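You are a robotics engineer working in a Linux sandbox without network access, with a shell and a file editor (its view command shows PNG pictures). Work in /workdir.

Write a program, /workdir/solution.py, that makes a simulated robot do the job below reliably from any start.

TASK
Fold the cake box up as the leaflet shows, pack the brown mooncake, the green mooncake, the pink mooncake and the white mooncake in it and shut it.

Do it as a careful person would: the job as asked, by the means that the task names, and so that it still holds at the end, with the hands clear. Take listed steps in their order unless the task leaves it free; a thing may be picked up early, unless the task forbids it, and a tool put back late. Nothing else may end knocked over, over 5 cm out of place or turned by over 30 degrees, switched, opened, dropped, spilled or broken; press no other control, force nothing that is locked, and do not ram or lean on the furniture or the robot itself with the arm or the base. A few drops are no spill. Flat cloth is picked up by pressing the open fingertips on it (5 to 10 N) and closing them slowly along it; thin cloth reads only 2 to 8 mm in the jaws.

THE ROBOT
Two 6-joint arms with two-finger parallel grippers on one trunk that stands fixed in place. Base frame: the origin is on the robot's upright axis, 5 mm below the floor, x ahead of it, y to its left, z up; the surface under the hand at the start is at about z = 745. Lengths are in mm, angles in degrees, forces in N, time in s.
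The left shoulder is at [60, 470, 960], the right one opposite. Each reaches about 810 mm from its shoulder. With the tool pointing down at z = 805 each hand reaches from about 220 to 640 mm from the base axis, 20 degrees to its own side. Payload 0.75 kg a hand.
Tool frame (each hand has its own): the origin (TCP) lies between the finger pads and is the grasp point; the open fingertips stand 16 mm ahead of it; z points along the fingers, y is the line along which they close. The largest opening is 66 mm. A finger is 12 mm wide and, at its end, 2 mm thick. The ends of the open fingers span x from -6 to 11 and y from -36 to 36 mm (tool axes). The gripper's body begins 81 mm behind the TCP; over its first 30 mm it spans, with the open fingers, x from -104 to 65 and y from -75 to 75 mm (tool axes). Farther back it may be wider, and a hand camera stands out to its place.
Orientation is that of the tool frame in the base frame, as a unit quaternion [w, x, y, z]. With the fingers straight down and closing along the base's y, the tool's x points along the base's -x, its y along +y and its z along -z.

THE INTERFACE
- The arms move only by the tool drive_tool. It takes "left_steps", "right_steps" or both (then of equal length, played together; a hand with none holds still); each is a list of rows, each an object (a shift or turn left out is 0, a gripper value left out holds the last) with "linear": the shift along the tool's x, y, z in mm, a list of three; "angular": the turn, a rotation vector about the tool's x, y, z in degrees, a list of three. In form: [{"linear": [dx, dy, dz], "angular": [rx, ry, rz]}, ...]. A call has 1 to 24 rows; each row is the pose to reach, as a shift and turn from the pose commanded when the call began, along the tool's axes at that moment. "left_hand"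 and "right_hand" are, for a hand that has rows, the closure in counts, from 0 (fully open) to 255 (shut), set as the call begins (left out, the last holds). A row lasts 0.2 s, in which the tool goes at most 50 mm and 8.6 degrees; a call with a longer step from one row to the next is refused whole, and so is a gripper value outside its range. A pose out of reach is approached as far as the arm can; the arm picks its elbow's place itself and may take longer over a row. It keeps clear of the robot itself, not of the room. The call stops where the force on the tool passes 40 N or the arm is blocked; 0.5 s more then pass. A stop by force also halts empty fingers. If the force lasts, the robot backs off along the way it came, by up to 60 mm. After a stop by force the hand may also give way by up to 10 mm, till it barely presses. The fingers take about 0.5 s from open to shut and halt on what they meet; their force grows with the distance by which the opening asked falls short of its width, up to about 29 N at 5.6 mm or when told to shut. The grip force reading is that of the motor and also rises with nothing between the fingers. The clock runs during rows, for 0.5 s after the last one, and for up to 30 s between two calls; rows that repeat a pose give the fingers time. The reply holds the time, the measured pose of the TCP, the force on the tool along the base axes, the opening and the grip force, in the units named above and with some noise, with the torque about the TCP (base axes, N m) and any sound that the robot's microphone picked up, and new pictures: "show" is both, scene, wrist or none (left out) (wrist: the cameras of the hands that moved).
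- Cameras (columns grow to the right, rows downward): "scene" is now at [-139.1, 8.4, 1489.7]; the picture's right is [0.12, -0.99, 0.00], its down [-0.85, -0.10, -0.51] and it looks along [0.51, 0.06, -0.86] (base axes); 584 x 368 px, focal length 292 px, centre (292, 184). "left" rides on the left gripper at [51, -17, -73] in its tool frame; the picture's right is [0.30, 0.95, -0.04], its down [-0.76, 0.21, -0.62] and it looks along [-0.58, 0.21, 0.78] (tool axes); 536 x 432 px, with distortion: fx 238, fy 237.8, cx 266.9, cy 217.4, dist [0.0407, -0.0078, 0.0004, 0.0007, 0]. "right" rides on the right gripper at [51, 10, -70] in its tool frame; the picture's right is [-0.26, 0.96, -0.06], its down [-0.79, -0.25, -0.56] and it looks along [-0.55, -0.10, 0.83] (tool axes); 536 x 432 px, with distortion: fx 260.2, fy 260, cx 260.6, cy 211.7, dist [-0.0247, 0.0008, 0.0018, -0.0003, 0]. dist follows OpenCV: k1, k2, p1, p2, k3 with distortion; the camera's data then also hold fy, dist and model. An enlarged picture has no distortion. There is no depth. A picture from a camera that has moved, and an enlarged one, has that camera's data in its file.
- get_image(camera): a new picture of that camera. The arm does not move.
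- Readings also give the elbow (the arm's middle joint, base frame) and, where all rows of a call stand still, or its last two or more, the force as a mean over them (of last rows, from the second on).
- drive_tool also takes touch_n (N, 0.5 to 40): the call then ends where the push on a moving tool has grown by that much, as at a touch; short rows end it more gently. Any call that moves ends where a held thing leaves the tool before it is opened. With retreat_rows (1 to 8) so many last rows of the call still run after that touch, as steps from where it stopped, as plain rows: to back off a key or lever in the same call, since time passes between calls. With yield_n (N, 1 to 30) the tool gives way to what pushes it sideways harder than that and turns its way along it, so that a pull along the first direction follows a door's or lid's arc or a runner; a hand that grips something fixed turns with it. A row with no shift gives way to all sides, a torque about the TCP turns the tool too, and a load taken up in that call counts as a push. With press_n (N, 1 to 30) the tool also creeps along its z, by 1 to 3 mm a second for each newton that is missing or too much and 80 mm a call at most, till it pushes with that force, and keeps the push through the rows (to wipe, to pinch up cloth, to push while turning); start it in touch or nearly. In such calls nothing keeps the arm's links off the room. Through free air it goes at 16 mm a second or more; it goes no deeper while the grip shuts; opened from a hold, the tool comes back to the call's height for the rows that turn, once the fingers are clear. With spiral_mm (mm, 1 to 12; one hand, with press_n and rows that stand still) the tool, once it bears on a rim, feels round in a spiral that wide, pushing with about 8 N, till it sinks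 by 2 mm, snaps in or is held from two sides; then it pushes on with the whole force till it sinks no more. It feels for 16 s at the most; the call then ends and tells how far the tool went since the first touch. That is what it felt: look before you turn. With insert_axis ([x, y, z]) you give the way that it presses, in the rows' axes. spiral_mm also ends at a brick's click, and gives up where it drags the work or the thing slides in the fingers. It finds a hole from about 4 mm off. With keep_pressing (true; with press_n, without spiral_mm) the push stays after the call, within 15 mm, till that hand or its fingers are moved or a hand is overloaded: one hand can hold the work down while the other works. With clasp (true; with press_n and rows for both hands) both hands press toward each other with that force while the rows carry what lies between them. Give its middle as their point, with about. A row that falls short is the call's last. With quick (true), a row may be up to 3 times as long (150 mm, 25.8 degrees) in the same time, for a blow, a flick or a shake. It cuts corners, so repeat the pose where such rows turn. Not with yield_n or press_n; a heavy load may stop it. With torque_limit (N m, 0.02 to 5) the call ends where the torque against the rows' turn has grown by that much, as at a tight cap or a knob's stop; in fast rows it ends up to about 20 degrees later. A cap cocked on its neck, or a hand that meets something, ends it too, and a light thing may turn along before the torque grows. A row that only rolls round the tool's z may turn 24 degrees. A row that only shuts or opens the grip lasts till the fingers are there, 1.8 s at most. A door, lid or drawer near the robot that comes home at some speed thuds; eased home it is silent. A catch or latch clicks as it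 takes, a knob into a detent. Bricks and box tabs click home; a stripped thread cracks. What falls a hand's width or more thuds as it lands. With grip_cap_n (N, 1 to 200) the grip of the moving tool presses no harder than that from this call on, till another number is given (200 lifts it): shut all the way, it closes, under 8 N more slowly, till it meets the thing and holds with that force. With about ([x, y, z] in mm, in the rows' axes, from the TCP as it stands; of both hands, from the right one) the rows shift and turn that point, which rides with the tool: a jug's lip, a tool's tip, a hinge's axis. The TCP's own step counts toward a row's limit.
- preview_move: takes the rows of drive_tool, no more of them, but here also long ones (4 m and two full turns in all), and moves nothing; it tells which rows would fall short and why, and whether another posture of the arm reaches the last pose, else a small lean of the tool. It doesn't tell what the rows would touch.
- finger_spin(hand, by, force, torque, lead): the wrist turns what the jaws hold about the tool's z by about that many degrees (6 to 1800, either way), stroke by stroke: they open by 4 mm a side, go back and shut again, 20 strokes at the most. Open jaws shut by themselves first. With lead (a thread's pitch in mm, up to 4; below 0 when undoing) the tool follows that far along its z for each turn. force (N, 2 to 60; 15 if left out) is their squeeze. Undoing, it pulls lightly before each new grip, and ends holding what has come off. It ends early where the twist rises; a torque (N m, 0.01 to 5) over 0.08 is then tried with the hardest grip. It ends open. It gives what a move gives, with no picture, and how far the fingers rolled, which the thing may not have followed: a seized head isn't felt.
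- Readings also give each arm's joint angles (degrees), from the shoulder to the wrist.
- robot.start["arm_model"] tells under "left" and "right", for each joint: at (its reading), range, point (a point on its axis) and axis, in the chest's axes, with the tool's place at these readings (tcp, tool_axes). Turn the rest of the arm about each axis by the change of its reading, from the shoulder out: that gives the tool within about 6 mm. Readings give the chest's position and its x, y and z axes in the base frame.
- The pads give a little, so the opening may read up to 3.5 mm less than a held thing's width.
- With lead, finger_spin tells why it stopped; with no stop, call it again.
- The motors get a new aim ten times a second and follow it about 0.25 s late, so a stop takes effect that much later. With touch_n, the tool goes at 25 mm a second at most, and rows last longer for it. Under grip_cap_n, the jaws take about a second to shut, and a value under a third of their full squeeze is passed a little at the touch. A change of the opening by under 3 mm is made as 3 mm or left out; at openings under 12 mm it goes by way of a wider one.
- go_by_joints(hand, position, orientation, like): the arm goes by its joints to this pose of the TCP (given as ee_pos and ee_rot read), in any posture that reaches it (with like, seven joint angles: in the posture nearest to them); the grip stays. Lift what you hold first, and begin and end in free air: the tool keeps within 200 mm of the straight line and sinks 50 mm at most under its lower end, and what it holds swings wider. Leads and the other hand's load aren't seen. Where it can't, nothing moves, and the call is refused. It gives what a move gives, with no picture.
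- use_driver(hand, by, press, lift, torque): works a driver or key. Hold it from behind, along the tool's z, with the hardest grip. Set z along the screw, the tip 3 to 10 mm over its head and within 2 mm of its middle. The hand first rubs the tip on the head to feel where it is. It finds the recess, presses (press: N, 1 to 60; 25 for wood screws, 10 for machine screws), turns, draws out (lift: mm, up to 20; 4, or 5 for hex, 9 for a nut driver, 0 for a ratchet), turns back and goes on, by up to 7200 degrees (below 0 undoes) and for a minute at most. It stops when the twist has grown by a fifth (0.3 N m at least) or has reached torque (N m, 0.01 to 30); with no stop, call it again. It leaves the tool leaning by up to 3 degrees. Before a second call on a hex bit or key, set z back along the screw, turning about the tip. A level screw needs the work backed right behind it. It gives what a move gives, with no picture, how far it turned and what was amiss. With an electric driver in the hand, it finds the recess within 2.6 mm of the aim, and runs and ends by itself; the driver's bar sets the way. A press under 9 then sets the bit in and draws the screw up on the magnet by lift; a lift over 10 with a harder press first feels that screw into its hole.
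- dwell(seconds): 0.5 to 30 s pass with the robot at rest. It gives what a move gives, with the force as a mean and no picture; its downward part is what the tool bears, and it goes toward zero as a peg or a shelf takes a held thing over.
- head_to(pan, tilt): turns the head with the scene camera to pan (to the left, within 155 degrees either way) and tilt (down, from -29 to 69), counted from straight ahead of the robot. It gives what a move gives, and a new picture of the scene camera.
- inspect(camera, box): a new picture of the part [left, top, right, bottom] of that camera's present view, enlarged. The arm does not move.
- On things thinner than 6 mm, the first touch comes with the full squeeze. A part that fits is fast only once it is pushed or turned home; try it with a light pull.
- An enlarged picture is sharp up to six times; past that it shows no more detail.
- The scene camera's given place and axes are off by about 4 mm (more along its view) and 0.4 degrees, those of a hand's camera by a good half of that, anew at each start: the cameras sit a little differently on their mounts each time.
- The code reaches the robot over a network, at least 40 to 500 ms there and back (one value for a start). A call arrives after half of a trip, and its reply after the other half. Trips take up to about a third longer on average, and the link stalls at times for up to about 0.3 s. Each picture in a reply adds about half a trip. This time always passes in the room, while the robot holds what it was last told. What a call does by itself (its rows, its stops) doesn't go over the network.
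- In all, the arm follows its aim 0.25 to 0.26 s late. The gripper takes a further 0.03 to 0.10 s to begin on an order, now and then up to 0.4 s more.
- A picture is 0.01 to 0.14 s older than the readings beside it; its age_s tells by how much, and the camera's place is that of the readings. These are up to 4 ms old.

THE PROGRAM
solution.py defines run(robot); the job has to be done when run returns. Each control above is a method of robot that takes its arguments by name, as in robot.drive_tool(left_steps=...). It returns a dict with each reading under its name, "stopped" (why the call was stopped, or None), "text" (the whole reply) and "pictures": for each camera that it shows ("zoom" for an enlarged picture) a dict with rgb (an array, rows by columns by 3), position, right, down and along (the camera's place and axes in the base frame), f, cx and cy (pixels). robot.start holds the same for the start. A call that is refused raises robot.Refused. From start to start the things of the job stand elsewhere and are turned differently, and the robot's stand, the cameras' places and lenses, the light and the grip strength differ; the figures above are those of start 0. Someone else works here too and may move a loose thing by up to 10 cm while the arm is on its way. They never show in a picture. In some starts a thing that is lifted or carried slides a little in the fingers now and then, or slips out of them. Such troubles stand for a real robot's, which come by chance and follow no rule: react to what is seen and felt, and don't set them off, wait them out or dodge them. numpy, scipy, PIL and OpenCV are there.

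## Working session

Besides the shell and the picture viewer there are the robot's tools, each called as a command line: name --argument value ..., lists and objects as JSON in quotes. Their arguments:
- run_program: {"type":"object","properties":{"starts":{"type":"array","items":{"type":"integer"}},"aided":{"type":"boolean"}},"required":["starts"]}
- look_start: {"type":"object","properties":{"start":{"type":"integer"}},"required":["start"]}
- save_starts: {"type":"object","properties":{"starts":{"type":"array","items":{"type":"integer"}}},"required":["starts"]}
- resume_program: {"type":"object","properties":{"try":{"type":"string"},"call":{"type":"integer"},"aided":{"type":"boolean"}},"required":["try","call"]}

Start 0 reads:
t: 0.0
left_ee_pos: [313.3, 164.7, 1072.3]
left_ee_rot: [-0.007, 0.003, 1.0, 0.007]
left_force: [0.1, 0.3, -0.4]
left_wrist_torque: [-0.04, 0.03, 0.0]
left_finger_gap: 66.0
left_grip_force: 0.0
left_joint angles: [50.3, 8.1, 0.0, 77.4, 0.1, 95.6, 49.9]
left_elbow: [124.8, 392.1, 1249.0]
right_ee_pos: [327.8, -131.4, 1043.4]
right_ee_rot: [-0.007, -0.002, 1.0, -0.008]
right_force: [0.2, 0.5, -0.4]
right_wrist_torque: [0.0, 0.0, 0.02]
right_finger_gap: 66.0
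right_grip_force: 0.1
right_joint angles: [51.6, 15.3, 0.0, 72.9, 0.1, 93.1, 51.3]
right_elbow: [144.8, -363.1, 1233.9]
chest position: [-0.1, -0.1, 959.9]
chest axes: [[1.0, -0.0001, 0.0], [0.0001, 1.0, 0.0], [0.0, 0.0, 1.0]]
head pan, tilt: [7.0, 59.0]
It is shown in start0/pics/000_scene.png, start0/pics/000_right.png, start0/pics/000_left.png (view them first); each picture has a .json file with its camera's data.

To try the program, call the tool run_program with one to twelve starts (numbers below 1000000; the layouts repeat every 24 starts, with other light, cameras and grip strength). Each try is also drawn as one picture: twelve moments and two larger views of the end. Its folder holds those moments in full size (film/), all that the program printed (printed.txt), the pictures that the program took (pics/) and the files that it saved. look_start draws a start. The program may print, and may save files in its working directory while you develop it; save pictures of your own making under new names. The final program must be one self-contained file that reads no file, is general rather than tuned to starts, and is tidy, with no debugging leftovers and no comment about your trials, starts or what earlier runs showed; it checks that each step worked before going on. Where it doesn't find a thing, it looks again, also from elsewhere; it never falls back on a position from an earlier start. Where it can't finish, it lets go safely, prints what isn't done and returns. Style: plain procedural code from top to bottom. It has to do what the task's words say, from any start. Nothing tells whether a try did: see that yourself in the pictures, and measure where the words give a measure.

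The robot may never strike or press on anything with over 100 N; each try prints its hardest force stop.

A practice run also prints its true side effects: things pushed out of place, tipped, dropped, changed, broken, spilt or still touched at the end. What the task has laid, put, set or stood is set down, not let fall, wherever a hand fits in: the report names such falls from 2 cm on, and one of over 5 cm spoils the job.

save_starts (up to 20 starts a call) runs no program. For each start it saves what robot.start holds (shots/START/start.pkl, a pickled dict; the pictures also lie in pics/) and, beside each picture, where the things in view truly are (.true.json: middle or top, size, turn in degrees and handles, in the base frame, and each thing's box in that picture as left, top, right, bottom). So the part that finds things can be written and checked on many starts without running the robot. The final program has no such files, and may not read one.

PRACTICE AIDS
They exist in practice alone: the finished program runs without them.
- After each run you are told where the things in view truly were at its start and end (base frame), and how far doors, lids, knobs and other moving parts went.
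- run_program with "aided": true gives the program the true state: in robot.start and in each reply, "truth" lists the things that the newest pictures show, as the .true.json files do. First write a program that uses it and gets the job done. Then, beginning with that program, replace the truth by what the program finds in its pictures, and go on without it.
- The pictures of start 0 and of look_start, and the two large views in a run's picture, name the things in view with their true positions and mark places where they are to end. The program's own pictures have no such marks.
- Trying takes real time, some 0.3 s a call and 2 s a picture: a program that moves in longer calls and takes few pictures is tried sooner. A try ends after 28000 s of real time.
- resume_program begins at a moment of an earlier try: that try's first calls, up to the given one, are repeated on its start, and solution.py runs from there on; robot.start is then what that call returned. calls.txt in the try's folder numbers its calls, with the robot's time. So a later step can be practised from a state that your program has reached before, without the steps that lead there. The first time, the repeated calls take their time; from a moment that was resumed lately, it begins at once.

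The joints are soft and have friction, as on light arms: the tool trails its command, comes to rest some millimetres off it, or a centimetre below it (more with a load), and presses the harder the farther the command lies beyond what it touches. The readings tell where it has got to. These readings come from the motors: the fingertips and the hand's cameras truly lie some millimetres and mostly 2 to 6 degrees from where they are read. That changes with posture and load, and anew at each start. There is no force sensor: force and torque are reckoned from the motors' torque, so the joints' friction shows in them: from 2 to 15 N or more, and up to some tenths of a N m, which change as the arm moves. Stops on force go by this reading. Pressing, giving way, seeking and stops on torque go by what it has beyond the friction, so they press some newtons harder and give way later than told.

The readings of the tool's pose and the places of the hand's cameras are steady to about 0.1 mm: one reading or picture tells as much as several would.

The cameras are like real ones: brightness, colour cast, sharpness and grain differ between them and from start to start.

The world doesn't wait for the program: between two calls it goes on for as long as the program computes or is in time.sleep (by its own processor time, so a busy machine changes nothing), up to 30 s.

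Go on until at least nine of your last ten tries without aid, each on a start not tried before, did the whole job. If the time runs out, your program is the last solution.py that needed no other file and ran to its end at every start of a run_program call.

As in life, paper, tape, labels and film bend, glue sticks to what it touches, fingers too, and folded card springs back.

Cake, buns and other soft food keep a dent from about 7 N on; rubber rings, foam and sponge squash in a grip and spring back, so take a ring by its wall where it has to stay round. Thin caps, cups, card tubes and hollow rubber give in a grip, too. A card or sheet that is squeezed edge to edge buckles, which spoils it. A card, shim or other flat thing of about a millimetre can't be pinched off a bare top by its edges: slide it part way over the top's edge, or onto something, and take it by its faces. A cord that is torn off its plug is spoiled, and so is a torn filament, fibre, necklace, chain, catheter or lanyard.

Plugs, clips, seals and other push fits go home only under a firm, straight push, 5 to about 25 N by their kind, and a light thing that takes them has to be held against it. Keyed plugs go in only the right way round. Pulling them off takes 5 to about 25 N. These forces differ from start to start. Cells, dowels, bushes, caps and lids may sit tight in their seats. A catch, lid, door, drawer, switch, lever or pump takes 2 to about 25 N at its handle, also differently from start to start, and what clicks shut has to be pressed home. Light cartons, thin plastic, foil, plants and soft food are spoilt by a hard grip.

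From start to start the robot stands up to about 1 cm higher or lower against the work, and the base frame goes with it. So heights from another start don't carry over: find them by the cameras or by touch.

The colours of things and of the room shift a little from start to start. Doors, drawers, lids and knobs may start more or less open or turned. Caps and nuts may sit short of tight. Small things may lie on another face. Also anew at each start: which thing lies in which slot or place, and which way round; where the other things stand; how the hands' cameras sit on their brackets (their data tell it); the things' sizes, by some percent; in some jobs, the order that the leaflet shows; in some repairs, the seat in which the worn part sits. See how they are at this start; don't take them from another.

```bash
cd /workdir; ls -laR . | head -50; cat start0/pics/*.json; nproc; free -g; python3 -c "import cv2, numpy, scipy; print(cv2.__version__, numpy.__version__, scipy.__version__)"
```

```text
.:
total 16
drwxr-xr-x  4 agent agent 4096 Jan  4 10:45 .
drwxr-xr-x 22 root  root  4096 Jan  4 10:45 ..
drwxr-xr-x  2 agent agent 4096 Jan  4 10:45 pics
drwxr-xr-x  3 agent agent 4096 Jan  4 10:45 start0

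./pics:
total 8
drwxr-xr-x 2 agent agent 4096 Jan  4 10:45 .
drwxr-xr-x 4 agent agent 4096 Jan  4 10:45 ..

./start0:
total 12
drwxr-xr-x 3 agent agent 4096 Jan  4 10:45 .
drwxr-xr-x 4 agent agent 4096 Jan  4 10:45 ..
drwxr-xr-x 2 agent agent 4096 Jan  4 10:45 pics

./start0/pics:
total 996
drwxr-xr-x 2 agent agent   4096 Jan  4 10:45 .
drwxr-xr-x 3 agent agent   4096 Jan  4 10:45 ..
-rw-r--r-- 1 agent agent    272 Jan  1  1970 000_left.json
-rw-r--r-- 1 agent agent 306639 Jan  1  1970 000_left.png
-rw-r--r-- 1 agent agent    277 Jan  1  1970 000_right.json
-rw-r--r-- 1 agent agent 327866 Jan  1  1970 000_right.png
-rw-r--r-- 1 agent agent    195 Jan  1  1970 000_scene.json
-rw-r--r-- 1 agent agent 356780 Jan  1  1970 000_scene.png
{"position": [263.7, 147.7, 1143.6], "right": [-0.2878, 0.9559, 0.0583], "down": [0.7661, 0.1932, 0.6131], "along": [0.5747, 0.221, -0.788], "f": 238.0, "cx": 266.9, "cy": 217.4, "fy": 237.8, "dist": [0.0407, -0.0078, 0.0004, 0.0007, 0], "model": "radial", "age_s": 0.094}{"position": [278.9, -122.0, 1115.2], "right": [0.2573, 0.9655, 0.0386], "down": [0.8023, -0.2358, 0.5485], "along": [0.5387, -0.1102, -0.8353], "f": 260.2, "cx": 260.6, "cy": 211.7, "fy": 260.0, "dist": [-0.0247, 0.0008, 0.0018, -0.0003, 0], "model": "radial", "age_s": 0.102}{"position": [-139.1, 8.4, 1489.7], "right": [0.1217, -0.9926, 0.0], "down": [-0.8511, -0.1043, -0.5145], "along": [0.5106, 0.0626, -0.8575], "f": 291.9, "cx": 292.0, "cy": 184.0, "age_s": 0.085}2
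               total        used        free      shared  buff/cache   available
Mem:               3           0           3           0           0           3
Swap:              0           0           0
4.12.0 2.3.5 1.16.1
```

View /workdir/start0/pics/000_scene.png

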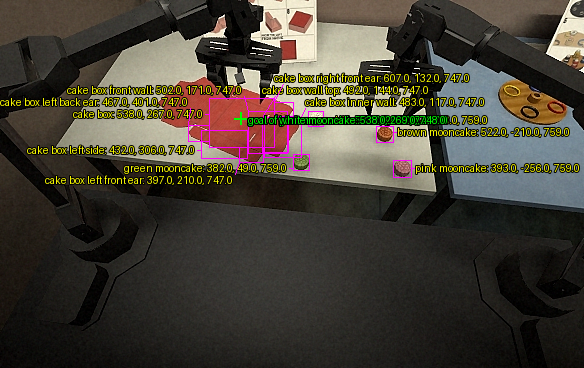

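View /workdir/start0/pics/000_right.png

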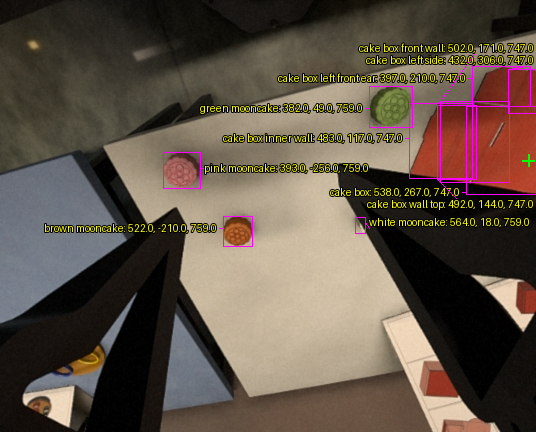

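View /workdir/start0/pics/000_left.png

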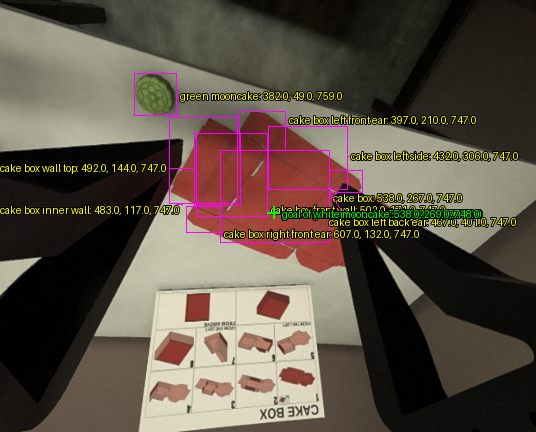

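save_starts --starts '[0,1,2,3,4,5,6,7,8,9,10,11]'

```text
shots/0: start.pkl, pics/000_scene.true.json, pics/000_right.true.json, pics/000_left.true.json
shots/1: start.pkl, pics/000_scene.true.json, pics/000_right.true.json, pics/000_left.true.json
shots/2: start.pkl, pics/000_scene.true.json, pics/000_right.true.json, pics/000_left.true.json
shots/3: start.pkl, pics/000_scene.true.json, pics/000_right.true.json, pics/000_left.true.json
shots/4: start.pkl, pics/000_scene.true.json, pics/000_right.true.json, pics/000_left.true.json
shots/5: start.pkl, pics/000_scene.true.json, pics/000_right.true.json, pics/000_left.true.json
shots/6: start.pkl, pics/000_scene.true.json, pics/000_right.true.json, pics/000_left.true.json
shots/7: start.pkl, pics/000_scene.true.json, pics/000_right.true.json, pics/000_left.true.json
shots/8: start.pkl, pics/000_scene.true.json, pics/000_right.true.json, pics/000_left.true.json
shots/9: start.pkl, pics/000_scene.true.json, pics/000_right.true.json, pics/000_left.true.json
shots/10: start.pkl, pics/000_scene.true.json, pics/000_right.true.json, pics/000_left.true.json
shots/11: start.pkl, pics/000_scene.true.json, pics/000_right.true.json, pics/000_left.true.json
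```

```bash
cd /workdir; ls -R shots | head -40; cat shots/0/pics/*scene*.true.json
```

```text
shots:
0
1
10
11
2
3
4
5
6
7
8
9

shots/0:
pics
start.pkl

shots/0/pics:
000_left.json
000_left.png
000_left.true.json
000_right.json
000_right.png
000_right.true.json
000_scene.json
000_scene.png
000_scene.true.json

shots/1:
pics
start.pkl

shots/1/pics:
000_left.json
000_left.png
000_left.true.json
000_right.json
000_right.png
000_right.true.json
{"time_s": 0.0, "things": [{"name": "cake box", "centre": [538.0, 267.0, 747.0], "size": [173.0, 153.0, 3.0], "yaw": -20.0, "tilt": 0, "foot_top_z": [745.0, 748.0], "box": [209, 98, 274, 147]}, {"name": "brown mooncake", "centre": [522.0, -210.0, 759.0], "size": [48.0, 48.0, 28.0], "yaw": -67.0, "tilt": 0, "foot_top_z": [745.0, 773.0], "box": [376, 126, 393, 142]}, {"name": "cake box inside", "top": [538.0, 269.0, 748.0], "size": [146.0, 116.0], "yaw": -20.0}, {"name": "green mooncake", "centre": [382.0, 49.0, 759.0], "size": [48.0, 48.0, 28.0], "yaw": -173.0, "tilt": 0, "foot_top_z": [745.0, 773.0], "box": [293, 154, 309, 170]}, {"name": "pink mooncake", "centre": [393.0, -256.0, 759.0], "size": [48.0, 48.0, 28.0], "yaw": -83.0, "tilt": 0, "foot_top_z": [745.0, 773.0], "box": [393, 160, 411, 177]}, {"name": "white mooncake", "centre": [564.0, 18.0, 759.0], "size": [48.0, 48.0, 28.0], "yaw": 136.0, "tilt": 0, "foot_top_z": [745.0, 773.0], "box": [308, 111, 323, 126]}, {"name": "cake box left front ear", "centre": [397.0, 210.0, 747.0], "handles": [[399.0, 185.0, 747.0]], "moves": "turns", "axis": [-0.94, 0.34, 0.0], "pivot": [406.0, 237.0, 747.0], "now": -0.0, "shut_open": [90.0, 0.0], "box": [239, 147, 263, 162]}, {"name": "cake box inner wall", "centre": [483.0, 117.0, 747.0], "handles": [[477.0, 101.0, 747.0]], "moves": "turns",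 "axis": [-0.94, 0.34, 0.0], "pivot": [491.0, 141.0, 747.0], "now": -0.0, "shut_open": [90.0, 0.0], "box": [264, 117, 301, 157]}, {"name": "cake box wall top", "centre": [492.0, 144.0, 747.0], "moves": "turns", "axis": [-0.94, 0.34, 0.0], "pivot": [494.0, 148.0, 747.0], "now": -0.0, "shut_open": [90.0, 0.0], "box": [262, 117, 288, 152]}, {"name": "cake box left side", "centre": [432.0, 306.0, 747.0], "moves": "turns", "axis": [0.34, 0.94, 0.0], "pivot": [456.0, 297.0, 747.0], "now": -0.0, "shut_open": [90.0, 0.0], "box": [201, 130, 247, 158]}, {"name": "cake box front wall", "centre": [502.0, 171.0, 747.0], "moves": "turns", "axis": [-0.94, 0.34, 0.0], "pivot": [511.0, 195.0, 747.0], "now": -0.0, "shut_open": [90.0, 0.0], "box": [248, 111, 287, 153]}, {"name": "cake box left back ear", "centre": [467.0, 401.0, 747.0], "handles": [[485.0, 419.0, 747.0]], "moves": "turns", "axis": [0.94, -0.34, 0.0], "pivot": [457.0, 375.0, 747.0], "now": 0.0, "shut_open": [90.0, 0.0], "box": [188, 125, 209, 141]}, {"name": "cake box right front ear", "centre": [607.0, 132.0, 747.0], "handles": [[596.0, 113.0, 747.0]], "moves": "turns", "axis": [-0.94, 0.34, 0.0], "pivot": [618.0, 160.0, 747.0], "now": -0.0, "shut_open": [90.0, 0.0], "box": [274, 102, 293, 116]}]}
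```

```bash
cd /workdir; cat > /tmp/show.py <<'E'
import json,sys,glob
for s in range(24):
    th={}
    for f in glob.glob(f'shots/{s}/pics/*.true.json'):
        for t in json.load(open(f))['things']:
            th[t['name']]=t
    if not th: continue
    print('---',s)
    for n,t in sorted(th.items()):
        if s<2 or 'mooncake' in n or n in('cake box','cake box inside') or 'leaf' in n:
            print({k:v for k,v in t.items() if k!='box'})
E
python3 /tmp/show.py; python3 -c "
import pickle
d=pickle.load(open('shots/0/start.pkl','rb'))
for k,v in d.items():
    if k!='pictures': print(k,':',v)
for k,v in d['pictures'].items(): print(k,{a:b for a,b in v.items() if a!='rgb'})
"
```

```text
--- 0
{'name': 'brown mooncake', 'centre': [522.0, -210.0, 759.0], 'size': [48.0, 48.0, 28.0], 'yaw': -67.0, 'tilt': 0, 'foot_top_z': [745.0, 773.0]}
{'name': 'cake box', 'centre': [538.0, 267.0, 747.0], 'size': [173.0, 153.0, 3.0], 'yaw': -20.0, 'tilt': 0, 'foot_top_z': [745.0, 748.0]}
{'name': 'cake box front wall', 'centre': [502.0, 171.0, 747.0], 'moves': 'turns', 'axis': [-0.94, 0.34, 0.0], 'pivot': [511.0, 195.0, 747.0], 'now': -0.0, 'shut_open': [90.0, 0.0]}
{'name': 'cake box inner wall', 'centre': [483.0, 117.0, 747.0], 'handles': [[477.0, 101.0, 747.0]], 'moves': 'turns', 'axis': [-0.94, 0.34, 0.0], 'pivot': [491.0, 141.0, 747.0], 'now': -0.0, 'shut_open': [90.0, 0.0]}
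{'name': 'cake box inside', 'top': [538.0, 269.0, 748.0], 'size': [146.0, 116.0], 'yaw': -20.0}
{'name': 'cake box left back ear', 'centre': [467.0, 401.0, 747.0], 'handles': [[485.0, 419.0, 747.0]], 'moves': 'turns', 'axis': [0.94, -0.34, 0.0], 'pivot': [457.0, 375.0, 747.0], 'now': 0.0, 'shut_open': [90.0, 0.0]}
{'name': 'cake box left front ear', 'centre': [397.0, 210.0, 747.0], 'handles': [[399.0, 185.0, 747.0]], 'moves': 'turns', 'axis': [-0.94, 0.34, 0.0], 'pivot': [406.0, 237.0, 747.0], 'now': -0.0, 'shut_open': [90.0, 0.0]}
{'name': 'cake box left side', 'centre': [432.0, 306.0, 747.0], 'moves': 'turns', 'axis': [0.34, 0.94, 0.0], 'pivot': [456.0, 297.0, 747.0], 'now': -0.0, 'shut_open': [90.0, 0.0]}
{'name': 'cake box right front ear', 'centre': [607.0, 132.0, 747.0], 'handles': [[596.0, 113.0, 747.0]], 'moves': 'turns', 'axis': [-0.94, 0.34, 0.0], 'pivot': [618.0, 160.0, 747.0], 'now': -0.0, 'shut_open': [90.0, 0.0]}
{'name': 'cake box wall top', 'centre': [492.0, 144.0, 747.0], 'moves': 'turns', 'axis': [-0.94, 0.34, 0.0], 'pivot': [494.0, 148.0, 747.0], 'now': -0.0, 'shut_open': [90.0, 0.0]}
{'name': 'green mooncake', 'centre': [382.0, 49.0, 759.0], 'size': [48.0, 48.0, 28.0], 'yaw': -173.0, 'tilt': 0, 'foot_top_z': [745.0, 773.0]}
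{'name': 'pink mooncake', 'centre': [393.0, -256.0, 759.0], 'size': [48.0, 48.0, 28.0], 'yaw': -83.0, 'tilt': 0, 'foot_top_z': [745.0, 773.0]}
{'name': 'white mooncake', 'centre': [564.0, 18.0, 759.0], 'size': [48.0, 48.0, 28.0], 'yaw': 136.0, 'tilt': 0, 'foot_top_z': [745.0, 773.0]}
--- 1
{'name': 'brown mooncake', 'centre': [429.0, -67.0, 757.0], 'size': [45.0, 45.0, 25.0], 'yaw': 45.0, 'tilt': 0, 'foot_top_z': [745.0, 769.0]}
{'name': 'cake box', 'centre': [415.0, 168.0, 746.0], 'size': [173.0, 153.0, 3.0], 'yaw': -52.0, 'tilt': 0, 'foot_top_z': [745.0, 748.0]}
{'name': 'cake box back wall', 'centre': [496.0, 231.0, 746.0], 'moves': 'turns', 'axis': [0.61, -0.79, 0.0], 'pivot': [476.0, 215.0, 746.0], 'now': -0.0, 'shut_open': [90.0, 0.0]}
{'name': 'cake box front wall', 'centre': [334.0, 105.0, 746.0], 'moves': 'turns', 'axis': [-0.61, 0.79, 0.0], 'pivot': [354.0, 121.0, 746.0], 'now': -0.0, 'shut_open': [90.0, 0.0]}
{'name': 'cake box inner wall', 'centre': [289.0, 70.0, 746.0], 'handles': [[275.0, 60.0, 746.0]], 'moves': 'turns', 'axis': [-0.61, 0.79, 0.0], 'pivot': [309.0, 86.0, 746.0], 'now': -0.0, 'shut_open': [90.0, 0.0]}
{'name': 'cake box inside', 'top': [416.0, 169.0, 748.0], 'size': [146.0, 116.0], 'yaw': -52.0}
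{'name': 'cake box left back ear', 'centre': [427.0, 319.0, 746.0], 'handles': [[451.0, 324.0, 746.0]], 'moves': 'turns', 'axis': [0.61, -0.79, 0.0], 'pivot': [404.0, 302.0, 746.0], 'now': 0.0, 'shut_open': [90.0, 0.0]}
{'name': 'cake box left front ear', 'centre': [265.0, 194.0, 746.0], 'handles': [[254.0, 172.0, 746.0]], 'moves': 'turns', 'axis': [-0.61, 0.79, 0.0], 'pivot': [288.0, 212.0, 746.0], 'now': -0.0, 'shut_open': [90.0, 0.0]}
{'name': 'cake box left side', 'centre': [346.0, 257.0, 746.0], 'moves': 'turns', 'axis': [0.79, 0.61, 0.0], 'pivot': [362.0, 236.0, 746.0], 'now': -0.0, 'shut_open': [90.0, 0.0]}
{'name': 'cake box right back ear', 'centre': [564.0, 142.0, 746.0], 'handles': [[579.0, 158.0, 746.0]], 'moves': 'turns', 'axis': [0.61, -0.79, 0.0], 'pivot': [542.0, 124.0, 746.0], 'now': 0.0, 'shut_open': [90.0, 0.0]}
{'name': 'cake box right front ear', 'centre': [402.0, 17.0, 746.0], 'handles': [[382.0, 6.0, 746.0]], 'moves': 'turns', 'axis': [-0.61, 0.79, 0.0], 'pivot': [426.0, 34.0, 746.0], 'now': -0.0, 'shut_open': [90.0, 0.0]}
{'name': 'cake box right side', 'centre': [484.0, 79.0, 746.0], 'moves': 'turns', 'axis': [-0.79, -0.61, 0.0], 'pivot': [468.0, 100.0, 746.0], 'now': -0.0, 'shut_open': [90.0, 0.0]}
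{'name': 'cake box wall top', 'centre': [311.0, 88.0, 746.0], 'moves': 'turns', 'axis': [-0.61, 0.79, 0.0], 'pivot': [314.0, 90.0, 746.0], 'now': -0.0, 'shut_open': [90.0, 0.0]}
{'name': 'green mooncake', 'centre': [331.0, -234.0, 757.0], 'size': [45.0, 45.0, 25.0], 'yaw': -106.0, 'tilt': 0, 'foot_top_z': [745.0, 769.0]}
{'name': 'pink mooncake', 'centre': [303.0, -58.0, 757.0], 'size': [45.0, 45.0, 25.0], 'yaw': -11.0, 'tilt': 0, 'foot_top_z': [745.0, 769.0]}
{'name': 'white mooncake', 'centre': [554.0, -1.0, 757.0], 'size': [45.0, 45.0, 25.0], 'yaw': 128.0, 'tilt': 0, 'foot_top_z': [745.0, 769.0]}
--- 2
{'name': 'brown mooncake', 'centre': [579.0, 55.0, 758.0], 'size': [46.0, 46.0, 27.0], 'yaw': -123.0, 'tilt': 0, 'foot_top_z': [744.0, 771.0]}
{'name': 'cake box', 'centre': [381.0, 364.0, 745.0], 'size': [173.0, 153.0, 3.0], 'yaw': -17.0, 'tilt': 0, 'foot_top_z': [744.0, 747.0]}
{'name': 'cake box inside', 'top': [382.0, 366.0, 747.0], 'size': [146.0, 116.0], 'yaw': -17.0}
{'name': 'green mooncake', 'centre': [510.0, 165.0, 758.0], 'size': [46.0, 46.0, 27.0], 'yaw': -58.0, 'tilt': 0, 'foot_top_z': [744.0, 771.0]}
{'name': 'pink mooncake', 'centre': [605.0, -133.0, 758.0], 'size': [46.0, 46.0, 27.0], 'yaw': 92.0, 'tilt': 0, 'foot_top_z': [744.0, 771.0]}
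{'name': 'white mooncake', 'centre': [420.0, 26.0, 758.0], 'size': [46.0, 46.0, 27.0], 'yaw': 105.0, 'tilt': 0, 'foot_top_z': [744.0, 771.0]}
--- 3
{'name': 'brown mooncake', 'centre': [541.0, -91.0, 758.0], 'size': [45.0, 45.0, 25.0], 'yaw': -8.0, 'tilt': 0, 'foot_top_z': [746.0, 770.0]}
{'name': 'cake box', 'centre': [385.0, 264.0, 747.0], 'size': [173.0, 153.0, 3.0], 'yaw': 44.0, 'tilt': 0, 'foot_top_z': [746.0, 749.0]}
{'name': 'cake box inside', 'top': [384.0, 265.0, 749.0], 'size': [146.0, 116.0], 'yaw': 44.0}
{'name': 'green mooncake', 'centre': [366.0, -144.0, 758.0], 'size': [45.0, 45.0, 25.0], 'yaw': 115.0, 'tilt': 0, 'foot_top_z': [746.0, 770.0]}
{'name': 'pink mooncake', 'centre': [420.0, -7.0, 758.0], 'size': [45.0, 45.0, 25.0], 'yaw': -58.0, 'tilt': 0, 'foot_top_z': [746.0, 770.0]}
{'name': 'white mooncake', 'centre': [510.0, -311.0, 758.0], 'size': [45.0, 45.0, 25.0], 'yaw': -84.0, 'tilt': 0, 'foot_top_z': [746.0, 770.0]}
--- 4
{'name': 'brown mooncake', 'centre': [583.0, -253.0, 745.0], 'size': [45.0, 45.0, 25.0], 'yaw': -13.0, 'tilt': 0, 'foot_top_z': [733.0, 758.0]}
{'name': 'cake box', 'centre': [496.0, 279.0, 735.0], 'size': [173.0, 153.0, 3.0], 'yaw': 14.0, 'tilt': 0, 'foot_top_z': [733.0, 736.0]}
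{'name': 'cake box inside', 'top': [495.0, 281.0, 736.0], 'size': [146.0, 116.0], 'yaw': 14.0}
{'name': 'green mooncake', 'centre': [481.0, 5.0, 745.0], 'size': [45.0, 45.0, 25.0], 'yaw': 24.0, 'tilt': 0, 'foot_top_z': [733.0, 758.0]}
{'name': 'pink mooncake', 'centre': [360.0, -32.0, 745.0], 'size': [45.0, 45.0, 25.0], 'yaw': -58.0, 'tilt': 0, 'foot_top_z': [733.0, 758.0]}
{'name': 'white mooncake', 'centre': [425.0, -121.0, 745.0], 'size': [45.0, 45.0, 25.0], 'yaw': -47.0, 'tilt': 0, 'foot_top_z': [733.0, 758.0]}
--- 5
{'name': 'brown mooncake', 'centre': [327.0, -81.0, 759.0], 'size': [46.0, 46.0, 25.0], 'yaw': 70.0, 'tilt': 0, 'foot_top_z': [746.0, 771.0]}
{'name': 'cake box', 'centre': [491.0, 219.0, 748.0], 'size': [173.0, 153.0, 3.0], 'yaw': 15.0, 'tilt': 0, 'foot_top_z': [746.0, 749.0]}
{'name': 'cake box inside', 'top': [491.0, 221.0, 749.0], 'size': [146.0, 116.0], 'yaw': 15.0}
{'name': 'green mooncake', 'centre': [458.0, -128.0, 759.0], 'size': [46.0, 46.0, 25.0], 'yaw': 52.0, 'tilt': 0, 'foot_top_z': [746.0, 771.0]}
{'name': 'pink mooncake', 'centre': [326.0, -142.0, 759.0], 'size': [46.0, 46.0, 25.0], 'yaw': 121.0, 'tilt': 0, 'foot_top_z': [746.0, 771.0]}
{'name': 'white mooncake', 'centre': [308.0, 86.0, 759.0], 'size': [46.0, 46.0, 25.0], 'yaw': -141.0, 'tilt': 0, 'foot_top_z': [746.0, 771.0]}
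--- 6
{'name': 'brown mooncake', 'centre': [321.0, -23.0, 753.0], 'size': [48.0, 48.0, 28.0], 'yaw': -119.0, 'tilt': 0, 'foot_top_z': [739.0, 767.0]}
{'name': 'cake box', 'centre': [398.0, 308.0, 741.0], 'size': [173.0, 153.0, 3.0], 'yaw': 46.0, 'tilt': 0, 'foot_top_z': [739.0, 742.0]}
{'name': 'cake box inside', 'top': [397.0, 310.0, 742.0], 'size': [146.0, 116.0], 'yaw': 46.0}
{'name': 'green mooncake', 'centre': [479.0, -309.0, 753.0], 'size': [48.0, 48.0, 28.0], 'yaw': 41.0, 'tilt': 0, 'foot_top_z': [739.0, 767.0]}
{'name': 'pink mooncake', 'centre': [409.0, -289.0, 753.0], 'size': [48.0, 48.0, 28.0], 'yaw': -88.0, 'tilt': 0, 'foot_top_z': [739.0, 767.0]}
{'name': 'white mooncake', 'centre': [467.0, -64.0, 753.0], 'size': [48.0, 48.0, 28.0], 'yaw': 174.0, 'tilt': 0, 'foot_top_z': [739.0, 767.0]}
--- 7
{'name': 'brown mooncake', 'centre': [417.0, -125.0, 755.0], 'size': [53.0, 53.0, 24.0], 'yaw': 61.0, 'tilt': 0, 'foot_top_z': [743.0, 768.0]}
{'name': 'cake box', 'centre': [493.0, 294.0, 745.0], 'size': [173.0, 153.0, 3.0], 'yaw': 28.0, 'tilt': 0, 'foot_top_z': [743.0, 746.0]}
{'name': 'cake box inside', 'top': [493.0, 295.0, 746.0], 'size': [146.0, 116.0], 'yaw': 28.0}
{'name': 'green mooncake', 'centre': [530.0, -41.0, 755.0], 'size': [53.0, 53.0, 24.0], 'yaw': 18.0, 'tilt': 0, 'foot_top_z': [743.0, 768.0]}
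{'name': 'pink mooncake', 'centre': [342.0, -7.0, 755.0], 'size': [53.0, 53.0, 24.0], 'yaw': 8.0, 'tilt': 0, 'foot_top_z': [743.0, 768.0]}
{'name': 'white mooncake', 'centre': [416.0, 55.0, 755.0], 'size': [53.0, 53.0, 24.0], 'yaw': 7.0, 'tilt': 0, 'foot_top_z': [743.0, 768.0]}
--- 8
{'name': 'brown mooncake', 'centre': [445.0, 134.0, 748.0], 'size': [48.0, 48.0, 26.0], 'yaw': 106.0, 'tilt': 0, 'foot_top_z': [735.0, 761.0]}
{'name': 'cake box', 'centre': [490.0, 354.0, 737.0], 'size': [173.0, 153.0, 3.0], 'yaw': 23.0, 'tilt': 0, 'foot_top_z': [735.0, 738.0]}
{'name': 'cake box inside', 'top': [489.0, 355.0, 738.0], 'size': [146.0, 116.0], 'yaw': 23.0}
{'name': 'green mooncake', 'centre': [389.0, 42.0, 748.0], 'size': [48.0, 48.0, 26.0], 'yaw': -179.0, 'tilt': 0, 'foot_top_z': [735.0, 761.0]}
{'name': 'pink mooncake', 'centre': [512.0, 0.0, 748.0], 'size': [48.0, 48.0, 26.0], 'yaw': 134.0, 'tilt': 0, 'foot_top_z': [735.0, 761.0]}
{'name': 'white mooncake', 'centre': [312.0, 213.0, 748.0], 'size': [48.0, 48.0, 26.0], 'yaw': 155.0, 'tilt': 0, 'foot_top_z': [735.0, 761.0]}
--- 9
{'name': 'brown mooncake', 'centre': [642.0, -82.0, 748.0], 'size': [49.0, 49.0, 25.0], 'yaw': 98.0, 'tilt': 0, 'foot_top_z': [736.0, 761.0]}
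{'name': 'cake box', 'centre': [428.0, 171.0, 737.0], 'size': [173.0, 153.0, 3.0], 'yaw': 41.0, 'tilt': 0, 'foot_top_z': [736.0, 739.0]}
{'name': 'cake box inside', 'top': [427.0, 172.0, 739.0], 'size': [146.0, 116.0], 'yaw': 41.0}
{'name': 'green mooncake', 'centre': [296.0, -74.0, 748.0], 'size': [49.0, 49.0, 25.0], 'yaw': 46.0, 'tilt': 0, 'foot_top_z': [736.0, 761.0]}
{'name': 'pink mooncake', 'centre': [396.0, -180.0, 748.0], 'size': [49.0, 49.0, 25.0], 'yaw': 100.0, 'tilt': 0, 'foot_top_z': [736.0, 761.0]}
{'name': 'white mooncake', 'centre': [465.0, -273.0, 748.0], 'size': [49.0, 49.0, 25.0], 'yaw': -97.0, 'tilt': 0, 'foot_top_z': [736.0, 761.0]}
--- 10
{'name': 'brown mooncake', 'centre': [397.0, -174.0, 755.0], 'size': [48.0, 48.0, 27.0], 'yaw': 36.0, 'tilt': 0, 'foot_top_z': [741.0, 768.0]}
{'name': 'cake box', 'centre': [355.0, 234.0, 743.0], 'size': [173.0, 153.0, 3.0], 'yaw': 9.0, 'tilt': 0, 'foot_top_z': [741.0, 744.0]}
{'name': 'cake box inside', 'top': [354.0, 236.0, 744.0], 'size': [146.0, 116.0], 'yaw': 9.0}
{'name': 'green mooncake', 'centre': [455.0, -38.0, 755.0], 'size': [48.0, 48.0, 27.0], 'yaw': 93.0, 'tilt': 0, 'foot_top_z': [741.0, 768.0]}
{'name': 'pink mooncake', 'centre': [501.0, 11.0, 755.0], 'size': [48.0, 48.0, 27.0], 'yaw': -102.0, 'tilt': 0, 'foot_top_z': [741.0, 768.0]}
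{'name': 'white mooncake', 'centre': [336.0, 18.0, 755.0], 'size': [48.0, 48.0, 27.0], 'yaw': 82.0, 'tilt': 0, 'foot_top_z': [741.0, 768.0]}
--- 11
{'name': 'brown mooncake', 'centre': [423.0, -79.0, 747.0], 'size': [50.0, 50.0, 27.0], 'yaw': -118.0, 'tilt': 0, 'foot_top_z': [733.0, 761.0]}
{'name': 'cake box', 'centre': [486.0, 288.0, 735.0], 'size': [173.0, 153.0, 3.0], 'yaw': -32.0, 'tilt': 0, 'foot_top_z': [733.0, 736.0]}
{'name': 'cake box inside', 'top': [487.0, 289.0, 736.0], 'size': [146.0, 116.0], 'yaw': -32.0}
{'name': 'green mooncake', 'centre': [290.0, -183.0, 747.0], 'size': [50.0, 50.0, 27.0], 'yaw': -1.0, 'tilt': 0, 'foot_top_z': [733.0, 761.0]}
{'name': 'pink mooncake', 'centre': [583.0, -70.0, 747.0], 'size': [50.0, 50.0, 27.0], 'yaw': 150.0, 'tilt': 0, 'foot_top_z': [733.0, 761.0]}
{'name': 'white mooncake', 'centre': [529.0, 21.0, 747.0], 'size': [50.0, 50.0, 27.0], 'yaw': -173.0, 'tilt': 0, 'foot_top_z': [733.0, 761.0]}
stopped : None
text : t: 0.0
left_ee_pos: [313.3, 164.7, 1072.3]
left_ee_rot: [-0.007, 0.003, 1.0, 0.007]
left_force: [0.1, 0.3, -0.4]
left_wrist_torque: [-0.04, 0.03, 0.0]
left_finger_gap: 66.0
left_grip_force: 0.0
left_joint angles: [50.3, 8.1, 0.0, 77.4, 0.1, 95.6, 49.9]
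left_elbow: [124.8, 392.1, 1249.0]
right_ee_pos: [327.8, -131.4, 1043.4]
right_ee_rot: [-0.007, -0.002, 1.0, -0.008]
right_force: [0.2, 0.5, -0.4]
right_wrist_torque: [0.0, 0.0, 0.02]
right_finger_gap: 66.0
right_grip_force: 0.1
right_joint angles: [51.6, 15.3, 0.0, 72.9, 0.1, 93.1, 51.3]
right_elbow: [144.8, -363.1, 1233.9]
chest position: [-0.1, -0.1, 959.9]
chest axes: [[1.0, -0.0001, 0.0], [0.0001, 1.0, 0.0], [0.0, 0.0, 1.0]]
head pan, tilt: [7.0, 59.0]
t : 0.0
left_ee_pos : [313.3, 164.7, 1072.3]
left_ee_rot : [-0.007, 0.003, 1.0, 0.007]
left_force : [0.1, 0.3, -0.4]
left_wrist_torque : [-0.04, 0.03, 0.0]
left_finger_gap : 66.0
left_grip_force : 0.0
left_joint angles : [50.3, 8.1, 0.0, 77.4, 0.1, 95.6, 49.9]
left_elbow : [124.8, 392.1, 1249.0]
right_ee_pos : [327.8, -131.4, 1043.4]
right_ee_rot : [-0.007, -0.002, 1.0, -0.008]
right_force : [0.2, 0.5, -0.4]
right_wrist_torque : [0.0, 0.0, 0.02]
right_finger_gap : 66.0
right_grip_force : 0.1
right_joint angles : [51.6, 15.3, 0.0, 72.9, 0.1, 93.1, 51.3]
right_elbow : [144.8, -363.1, 1233.9]
chest position : [-0.1, -0.1, 959.9]
chest axes : [[1.0, -0.0001, 0.0], [0.0001, 1.0, 0.0], [0.0, 0.0, 1.0]]
head pan, tilt : [7.0, 59.0]
arm_model : {'left': {'at': [50.26, 8.13, 0.0, 77.37, 0.12, 95.64, 49.92], 'range': [[-175.0, 175.0], [-104.0, 70.0], [0.0, 0.0], [2.0, 178.0], [-175.0, 175.0], [-105.0, 126.0], [-175.0, 175.0]], 'point': [[60.0, 470.0, -48.0], [60.0, 470.0, 0.0], [60.0, 470.0, 0.0], [124.8, 392.0, 288.6], [252.3, 238.7, 304.3], [316.0, 162.1, 312.1], [314.5, 163.5, 207.4]], 'axis': [[0.0, 0.0, -1.0], [0.769, 0.6393, 0.0], [0.0, 0.0, 0.0], [0.769, 0.6393, 0.0], [-0.6373, 0.7666, -0.0785], [0.7691, 0.6392, -0.0021], [0.0143, -0.0139, 0.9998]], 'slides': [False, False, False, False, False, False, False], 'tcp': [313.2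, 164.8, 112.4], 'tool_axes': [[-0.9999, 0.0053, 0.0136], [0.0055, 0.9999, 0.0139], [-0.0135, 0.0139, -0.9998]]}, 'right': {'at': [51.63, 15.29, 0.0, 72.89, 0.11, 93.11, 51.33], 'range': [[-175.0, 175.0], [-104.0, 70.0], [0.0, 0.0], [2.0, 178.0], [-175.0, 175.0], [-105.0, 126.0], [-175.0, 175.0]], 'point': [[60.0, -470.0, -48.1], [60.0, -470.0, 0.0], [60.0, -470.0, 0.0], [144.7, -362.9, 273.7], [268.8, -206.2, 280.1], [330.9, -127.9, 283.3], [329.3, -129.6, 178.5]], 'axis': [[0.0, 0.0, 1.0], [-0.784, 0.6207, 0.0], [0.0, 0.0, 0.0], [-0.784, 0.6207, 0.0], [0.6204, 0.7836, 0.0319], [-0.7841, 0.6207, 0.0019], [-0.0153, -0.0163, -0.9998]], 'slides': [False, False, False, False, False, False, False], 'tcp': [327.9, -131.1, 83.6], 'tool_axes': [[-0.9999, -0.0045, 0.0146], [-0.0047, 0.9999, -0.0163], [-0.0145, -0.0163, -0.9998]]}}
scene {'position': array([-139.1,    8.4, 1489.7]), 'right': array([ 0.1217, -0.9926,  0.    ]), 'down': array([-0.8511, -0.1043, -0.5145]), 'along': array([ 0.5106,  0.0626, -0.8575]), 'f': 291.9, 'cx': 292.0, 'cy': 184.0, 'age_s': 0.085}
right {'position': array([ 278.9, -122. , 1115.2]), 'right': array([0.2573, 0.9655, 0.0386]), 'down': array([ 0.8023, -0.2358,  0.5485]), 'along': array([ 0.5387, -0.1102, -0.8353]), 'f': 260.2, 'cx': 260.6, 'cy': 211.7, 'fy': 260.0, 'dist': array([-0.0247,  0.0008,  0.0018, -0.0003,  0.    ]), 'model': 'radial', 'age_s': 0.102}
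left {'position': array([ 263.7,  147.7, 1143.6]), 'right': array([-0.2878,  0.9559,  0.0583]), 'down': array([0.7661, 0.1932, 0.6131]), 'along': array([ 0.5747,  0.221 , -0.788 ]), 'f': 238.0, 'cx': 266.9, 'cy': 217.4, 'fy': 237.8, 'dist': array([ 0.0407, -0.0078,  0.0004,  0.0007,  0.    ]), 'model': 'radial', 'age_s': 0.094}
```

save_starts --starts '[12,13,14,15,16,17,18,19,20,21,22,23]'

```text
shots/12: start.pkl, pics/000_scene.true.json, pics/000_right.true.json, pics/000_left.true.json
shots/13: start.pkl, pics/000_scene.true.json, pics/000_right.true.json, pics/000_left.true.json
shots/14: start.pkl, pics/000_scene.true.json, pics/000_right.true.json, pics/000_left.true.json
shots/15: start.pkl, pics/000_scene.true.json, pics/000_right.true.json, pics/000_left.true.json
shots/16: start.pkl, pics/000_scene.true.json, pics/000_right.true.json, pics/000_left.true.json
shots/17: start.pkl, pics/000_scene.true.json, pics/000_right.true.json, pics/000_left.true.json
shots/18: start.pkl, pics/000_scene.true.json, pics/000_right.true.json, pics/000_left.true.json
shots/19: start.pkl, pics/000_scene.true.json, pics/000_right.true.json, pics/000_left.true.json
shots/20: start.pkl, pics/000_scene.true.json, pics/000_right.true.json, pics/000_left.true.json
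shots/21: start.pkl, pics/000_scene.true.json, pics/000_right.true.json, pics/000_left.true.json
shots/22: start.pkl, pics/000_scene.true.json, pics/000_right.true.json, pics/000_left.true.json
shots/23: start.pkl, pics/000_scene.true.json, pics/000_right.true.json, pics/000_left.true.json
```

```bash
cd /workdir; cat > /tmp/show.py <<'E'
import json,sys,glob
names={}
for s in range(24):
    th={}
    for f in glob.glob(f'shots/{s}/pics/*.true.json'):
        for t in json.load(open(f))['things']:
            th[t['name']]=t
    b=th['cake box']
    print(s,b['centre'],b['yaw'],b['size'],[ (n[:2],t['centre'][:2]) for n,t in sorted(th.items()) if 'mooncake' in n], th['pink mooncake']['size'])
    import numpy as np
    a=np.radians(b['yaw']);R=np.array([[np.cos(a),-np.sin(a),0],[np.sin(a),np.cos(a),0],[0,0,1]])
    for n,t in th.items():
        if 'pivot' in t:
            f=lambda p:(np.array(p)-b['centre'])@R
            names.setdefault(n,[]).append(np.r_[f(t['centre']),f(t['pivot']),np.array(t['axis'])@R,f(t['handles'][0]) if 'handles' in t else [0,0,0],t['now'],t['shut_open']])
        elif 'cake' not in n: print('   ',t)
np.set_printoptions(suppress=True,precision=1,linewidth=200)
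for n,v in sorted(names.items()):
    print(n,len(v),np.mean(v,0), np.std(v,0).max())
E
python3 /tmp/show.py
python3 -c "
from PIL import Image
W=Image.new('RGB',(584*3,250*4))
for s in range(12):
    W.paste(Image.open(f'shots/{s}/pics/000_scene.png').crop((0,0,584,250)),(584*(s%3),250*(s//3)))
W.save('/tmp/a.png')
"
```

```text
0 [538.0, 267.0, 747.0] -20.0 [173.0, 153.0, 3.0] [('br', [522.0, -210.0]), ('gr', [382.0, 49.0]), ('pi', [393.0, -256.0]), ('wh', [564.0, 18.0])] [48.0, 48.0, 28.0]
1 [415.0, 168.0, 746.0] -52.0 [173.0, 153.0, 3.0] [('br', [429.0, -67.0]), ('gr', [331.0, -234.0]), ('pi', [303.0, -58.0]), ('wh', [554.0, -1.0])] [45.0, 45.0, 25.0]
2 [381.0, 364.0, 745.0] -17.0 [173.0, 153.0, 3.0] [('br', [579.0, 55.0]), ('gr', [510.0, 165.0]), ('pi', [605.0, -133.0]), ('wh', [420.0, 26.0])] [46.0, 46.0, 27.0]
3 [385.0, 264.0, 747.0] 44.0 [173.0, 153.0, 3.0] [('br', [541.0, -91.0]), ('gr', [366.0, -144.0]), ('pi', [420.0, -7.0]), ('wh', [510.0, -311.0])] [45.0, 45.0, 25.0]
4 [496.0, 279.0, 735.0] 14.0 [173.0, 153.0, 3.0] [('br', [583.0, -253.0]), ('gr', [481.0, 5.0]), ('pi', [360.0, -32.0]), ('wh', [425.0, -121.0])] [45.0, 45.0, 25.0]
5 [491.0, 219.0, 748.0] 15.0 [173.0, 153.0, 3.0] [('br', [327.0, -81.0]), ('gr', [458.0, -128.0]), ('pi', [326.0, -142.0]), ('wh', [308.0, 86.0])] [46.0, 46.0, 25.0]
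6 [398.0, 308.0, 741.0] 46.0 [173.0, 153.0, 3.0] [('br', [321.0, -23.0]), ('gr', [479.0, -309.0]), ('pi', [409.0, -289.0]), ('wh', [467.0, -64.0])] [48.0, 48.0, 28.0]
7 [493.0, 294.0, 745.0] 28.0 [173.0, 153.0, 3.0] [('br', [417.0, -125.0]), ('gr', [530.0, -41.0]), ('pi', [342.0, -7.0]), ('wh', [416.0, 55.0])] [53.0, 53.0, 24.0]
8 [490.0, 354.0, 737.0] 23.0 [173.0, 153.0, 3.0] [('br', [445.0, 134.0]), ('gr', [389.0, 42.0]), ('pi', [512.0, 0.0]), ('wh', [312.0, 213.0])] [48.0, 48.0, 26.0]
9 [428.0, 171.0, 737.0] 41.0 [173.0, 153.0, 3.0] [('br', [642.0, -82.0]), ('gr', [296.0, -74.0]), ('pi', [396.0, -180.0]), ('wh', [465.0, -273.0])] [49.0, 49.0, 25.0]
10 [355.0, 234.0, 743.0] 9.0 [173.0, 153.0, 3.0] [('br', [397.0, -174.0]), ('gr', [455.0, -38.0]), ('pi', [501.0, 11.0]), ('wh', [336.0, 18.0])] [48.0, 48.0, 27.0]
11 [486.0, 288.0, 735.0] -32.0 [173.0, 153.0, 3.0] [('br', [423.0, -79.0]), ('gr', [290.0, -183.0]), ('pi', [583.0, -70.0]), ('wh', [529.0, 21.0])] [50.0, 50.0, 27.0]
12 [416.0, 22.0, 751.0] 14.0 [173.0, 153.0, 3.0] [('br', [438.0, -201.0]), ('gr', [343.0, -290.0]), ('pi', [315.0, -201.0]), ('wh', [564.0, -297.0])] [48.0, 48.0, 28.0]
13 [433.0, 76.0, 742.0] 20.0 [173.0, 153.0, 3.0] [('br', [263.0, -230.0]), ('gr', [437.0, -328.0]), ('pi', [557.0, -183.0]), ('wh', [360.0, -149.0])] [52.0, 52.0, 28.0]
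14 [425.0, 167.0, 751.0] 21.0 [173.0, 153.0, 3.0] [('br', [301.0, -47.0]), ('gr', [405.0, -322.0]), ('pi', [591.0, -75.0]), ('wh', [378.0, -120.0])] [48.0, 48.0, 26.0]
15 [444.0, 25.0, 749.0] 21.0 [173.0, 153.0, 3.0] [('br', [698.0, -157.0]), ('gr', [399.0, -168.0]), ('pi', [290.0, -156.0]), ('wh', [472.0, -299.0])] [51.0, 51.0, 26.0]
16 [520.0, 250.0, 743.0] -6.0 [173.0, 153.0, 3.0] [('br', [391.0, 28.0]), ('gr', [555.0, 14.0]), ('pi', [322.0, 15.0]), ('wh', [368.0, -155.0])] [52.0, 52.0, 25.0]
17 [368.0, 280.0, 744.0] -22.0 [173.0, 153.0, 3.0] [('br', [436.0, -58.0]), ('gr', [523.0, -154.0]), ('pi', [378.0, 23.0]), ('wh', [522.0, 58.0])] [47.0, 47.0, 26.0]
18 [371.0, 134.0, 745.0] -10.0 [173.0, 153.0, 3.0] [('br', [537.0, -134.0]), ('gr', [511.0, -265.0]), ('pi', [395.0, -173.0]), ('wh', [307.0, -223.0])] [52.0, 52.0, 27.0]
19 [444.0, 140.0, 735.0] -22.0 [173.0, 153.0, 3.0] [('br', [321.0, -91.0]), ('gr', [432.0, -260.0]), ('pi', [500.0, -95.0]), ('wh', [281.0, -142.0])] [49.0, 49.0, 27.0]
20 [416.0, 367.0, 735.0] 13.0 [173.0, 153.0, 3.0] [('br', [439.0, -59.0]), ('gr', [441.0, -172.0]), ('pi', [417.0, 59.0]), ('wh', [554.0, -107.0])] [50.0, 50.0, 24.0]
21 [377.0, 345.0, 734.0] -3.0 [173.0, 153.0, 3.0] [('br', [471.0, 108.0]), ('gr', [365.0, 21.0]), ('pi', [293.0, 4.0]), ('wh', [530.0, 207.0])] [48.0, 48.0, 28.0]
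22 [484.0, 246.0, 749.0] 2.0 [173.0, 153.0, 3.0] [('br', [537.0, -91.0]), ('gr', [400.0, -31.0]), ('pi', [460.0, 22.0]), ('wh', [417.0, -115.0])] [50.0, 50.0, 27.0]
23 [488.0, 359.0, 735.0] 17.0 [173.0, 153.0, 3.0] [('br', [404.0, -74.0]), ('gr', [425.0, -173.0]), ('pi', [386.0, 68.0]), ('wh', [509.0, 15.0])] [51.0, 51.0, 26.0]
cake box back wall 23 [ -0.  102.3   0.    0.1  76.6   0.    1.   -0.    0.    0.    0.    0.    0.   90.    0. ] 0.7136075540519071
cake box front wall 24 [   0.  -102.4    0.     0.   -76.6    0.    -1.     0.     0.     0.     0.     0.     0.    90.     0. ] 0.7828144742964275
cake box inner wall 21 [   0.2 -159.6    0.     0.  -134.3    0.    -1.    -0.     0.     0.2 -176.7    0.     0.    90.     0. ] 1.026319657587417
cake box left back ear 24 [-112.   101.7    0.  -112.8   73.1    0.     1.    -0.     0.  -101.8  123.6    0.     0.    90.     0. ] 0.7285039048002955
cake box left front ear 24 [-112.  -102.5    0.  -112.7  -73.2    0.    -1.     0.     0.  -101.6 -125.2    0.     0.    90.     0. ] 0.7859574164644306
cake box left lid wing 12 [-101.5  202.6    0.   -82.1  199.3    0.     0.     1.     0.  -117.2  214.3    0.     0.    90.     0. ] 1.156480527769477
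cake box left side 24 [-112.1    0.     0.   -86.4    0.     0.     0.     1.     0.     0.     0.     0.     0.    90.     0. ] 0.6500475309246274
cake box lid 9 [  0.2 199.3   0.    0.1 127.5   0.    1.   -0.    0.    0.    0.    0.    0.   90.    0. ] 1.1544198974301654
cake box right back ear 13 [111.9 101.8   0.  112.8  73.4   0.    1.    0.    0.  107.8 123.7   0.    0.   90.    0. ] 0.8526287247359284
cake box right front ear 13 [ 112.  -102.5    0.   112.8  -73.1    0.    -1.    -0.     0.   107.7 -125.     0.     0.    90.     0. ] 0.7570101435012918
cake box right side 22 [112.3   0.1   0.   86.5   0.    0.    0.   -1.    0.    0.    0.    0.    0.   90.    0. ] 0.7844182288784661
cake box wall top 24 [   0.1 -131.2    0.     0.1 -127.5    0.    -1.     0.     0.     0.     0.     0.     0.    90.     0. ] 0.8686792146481588
```

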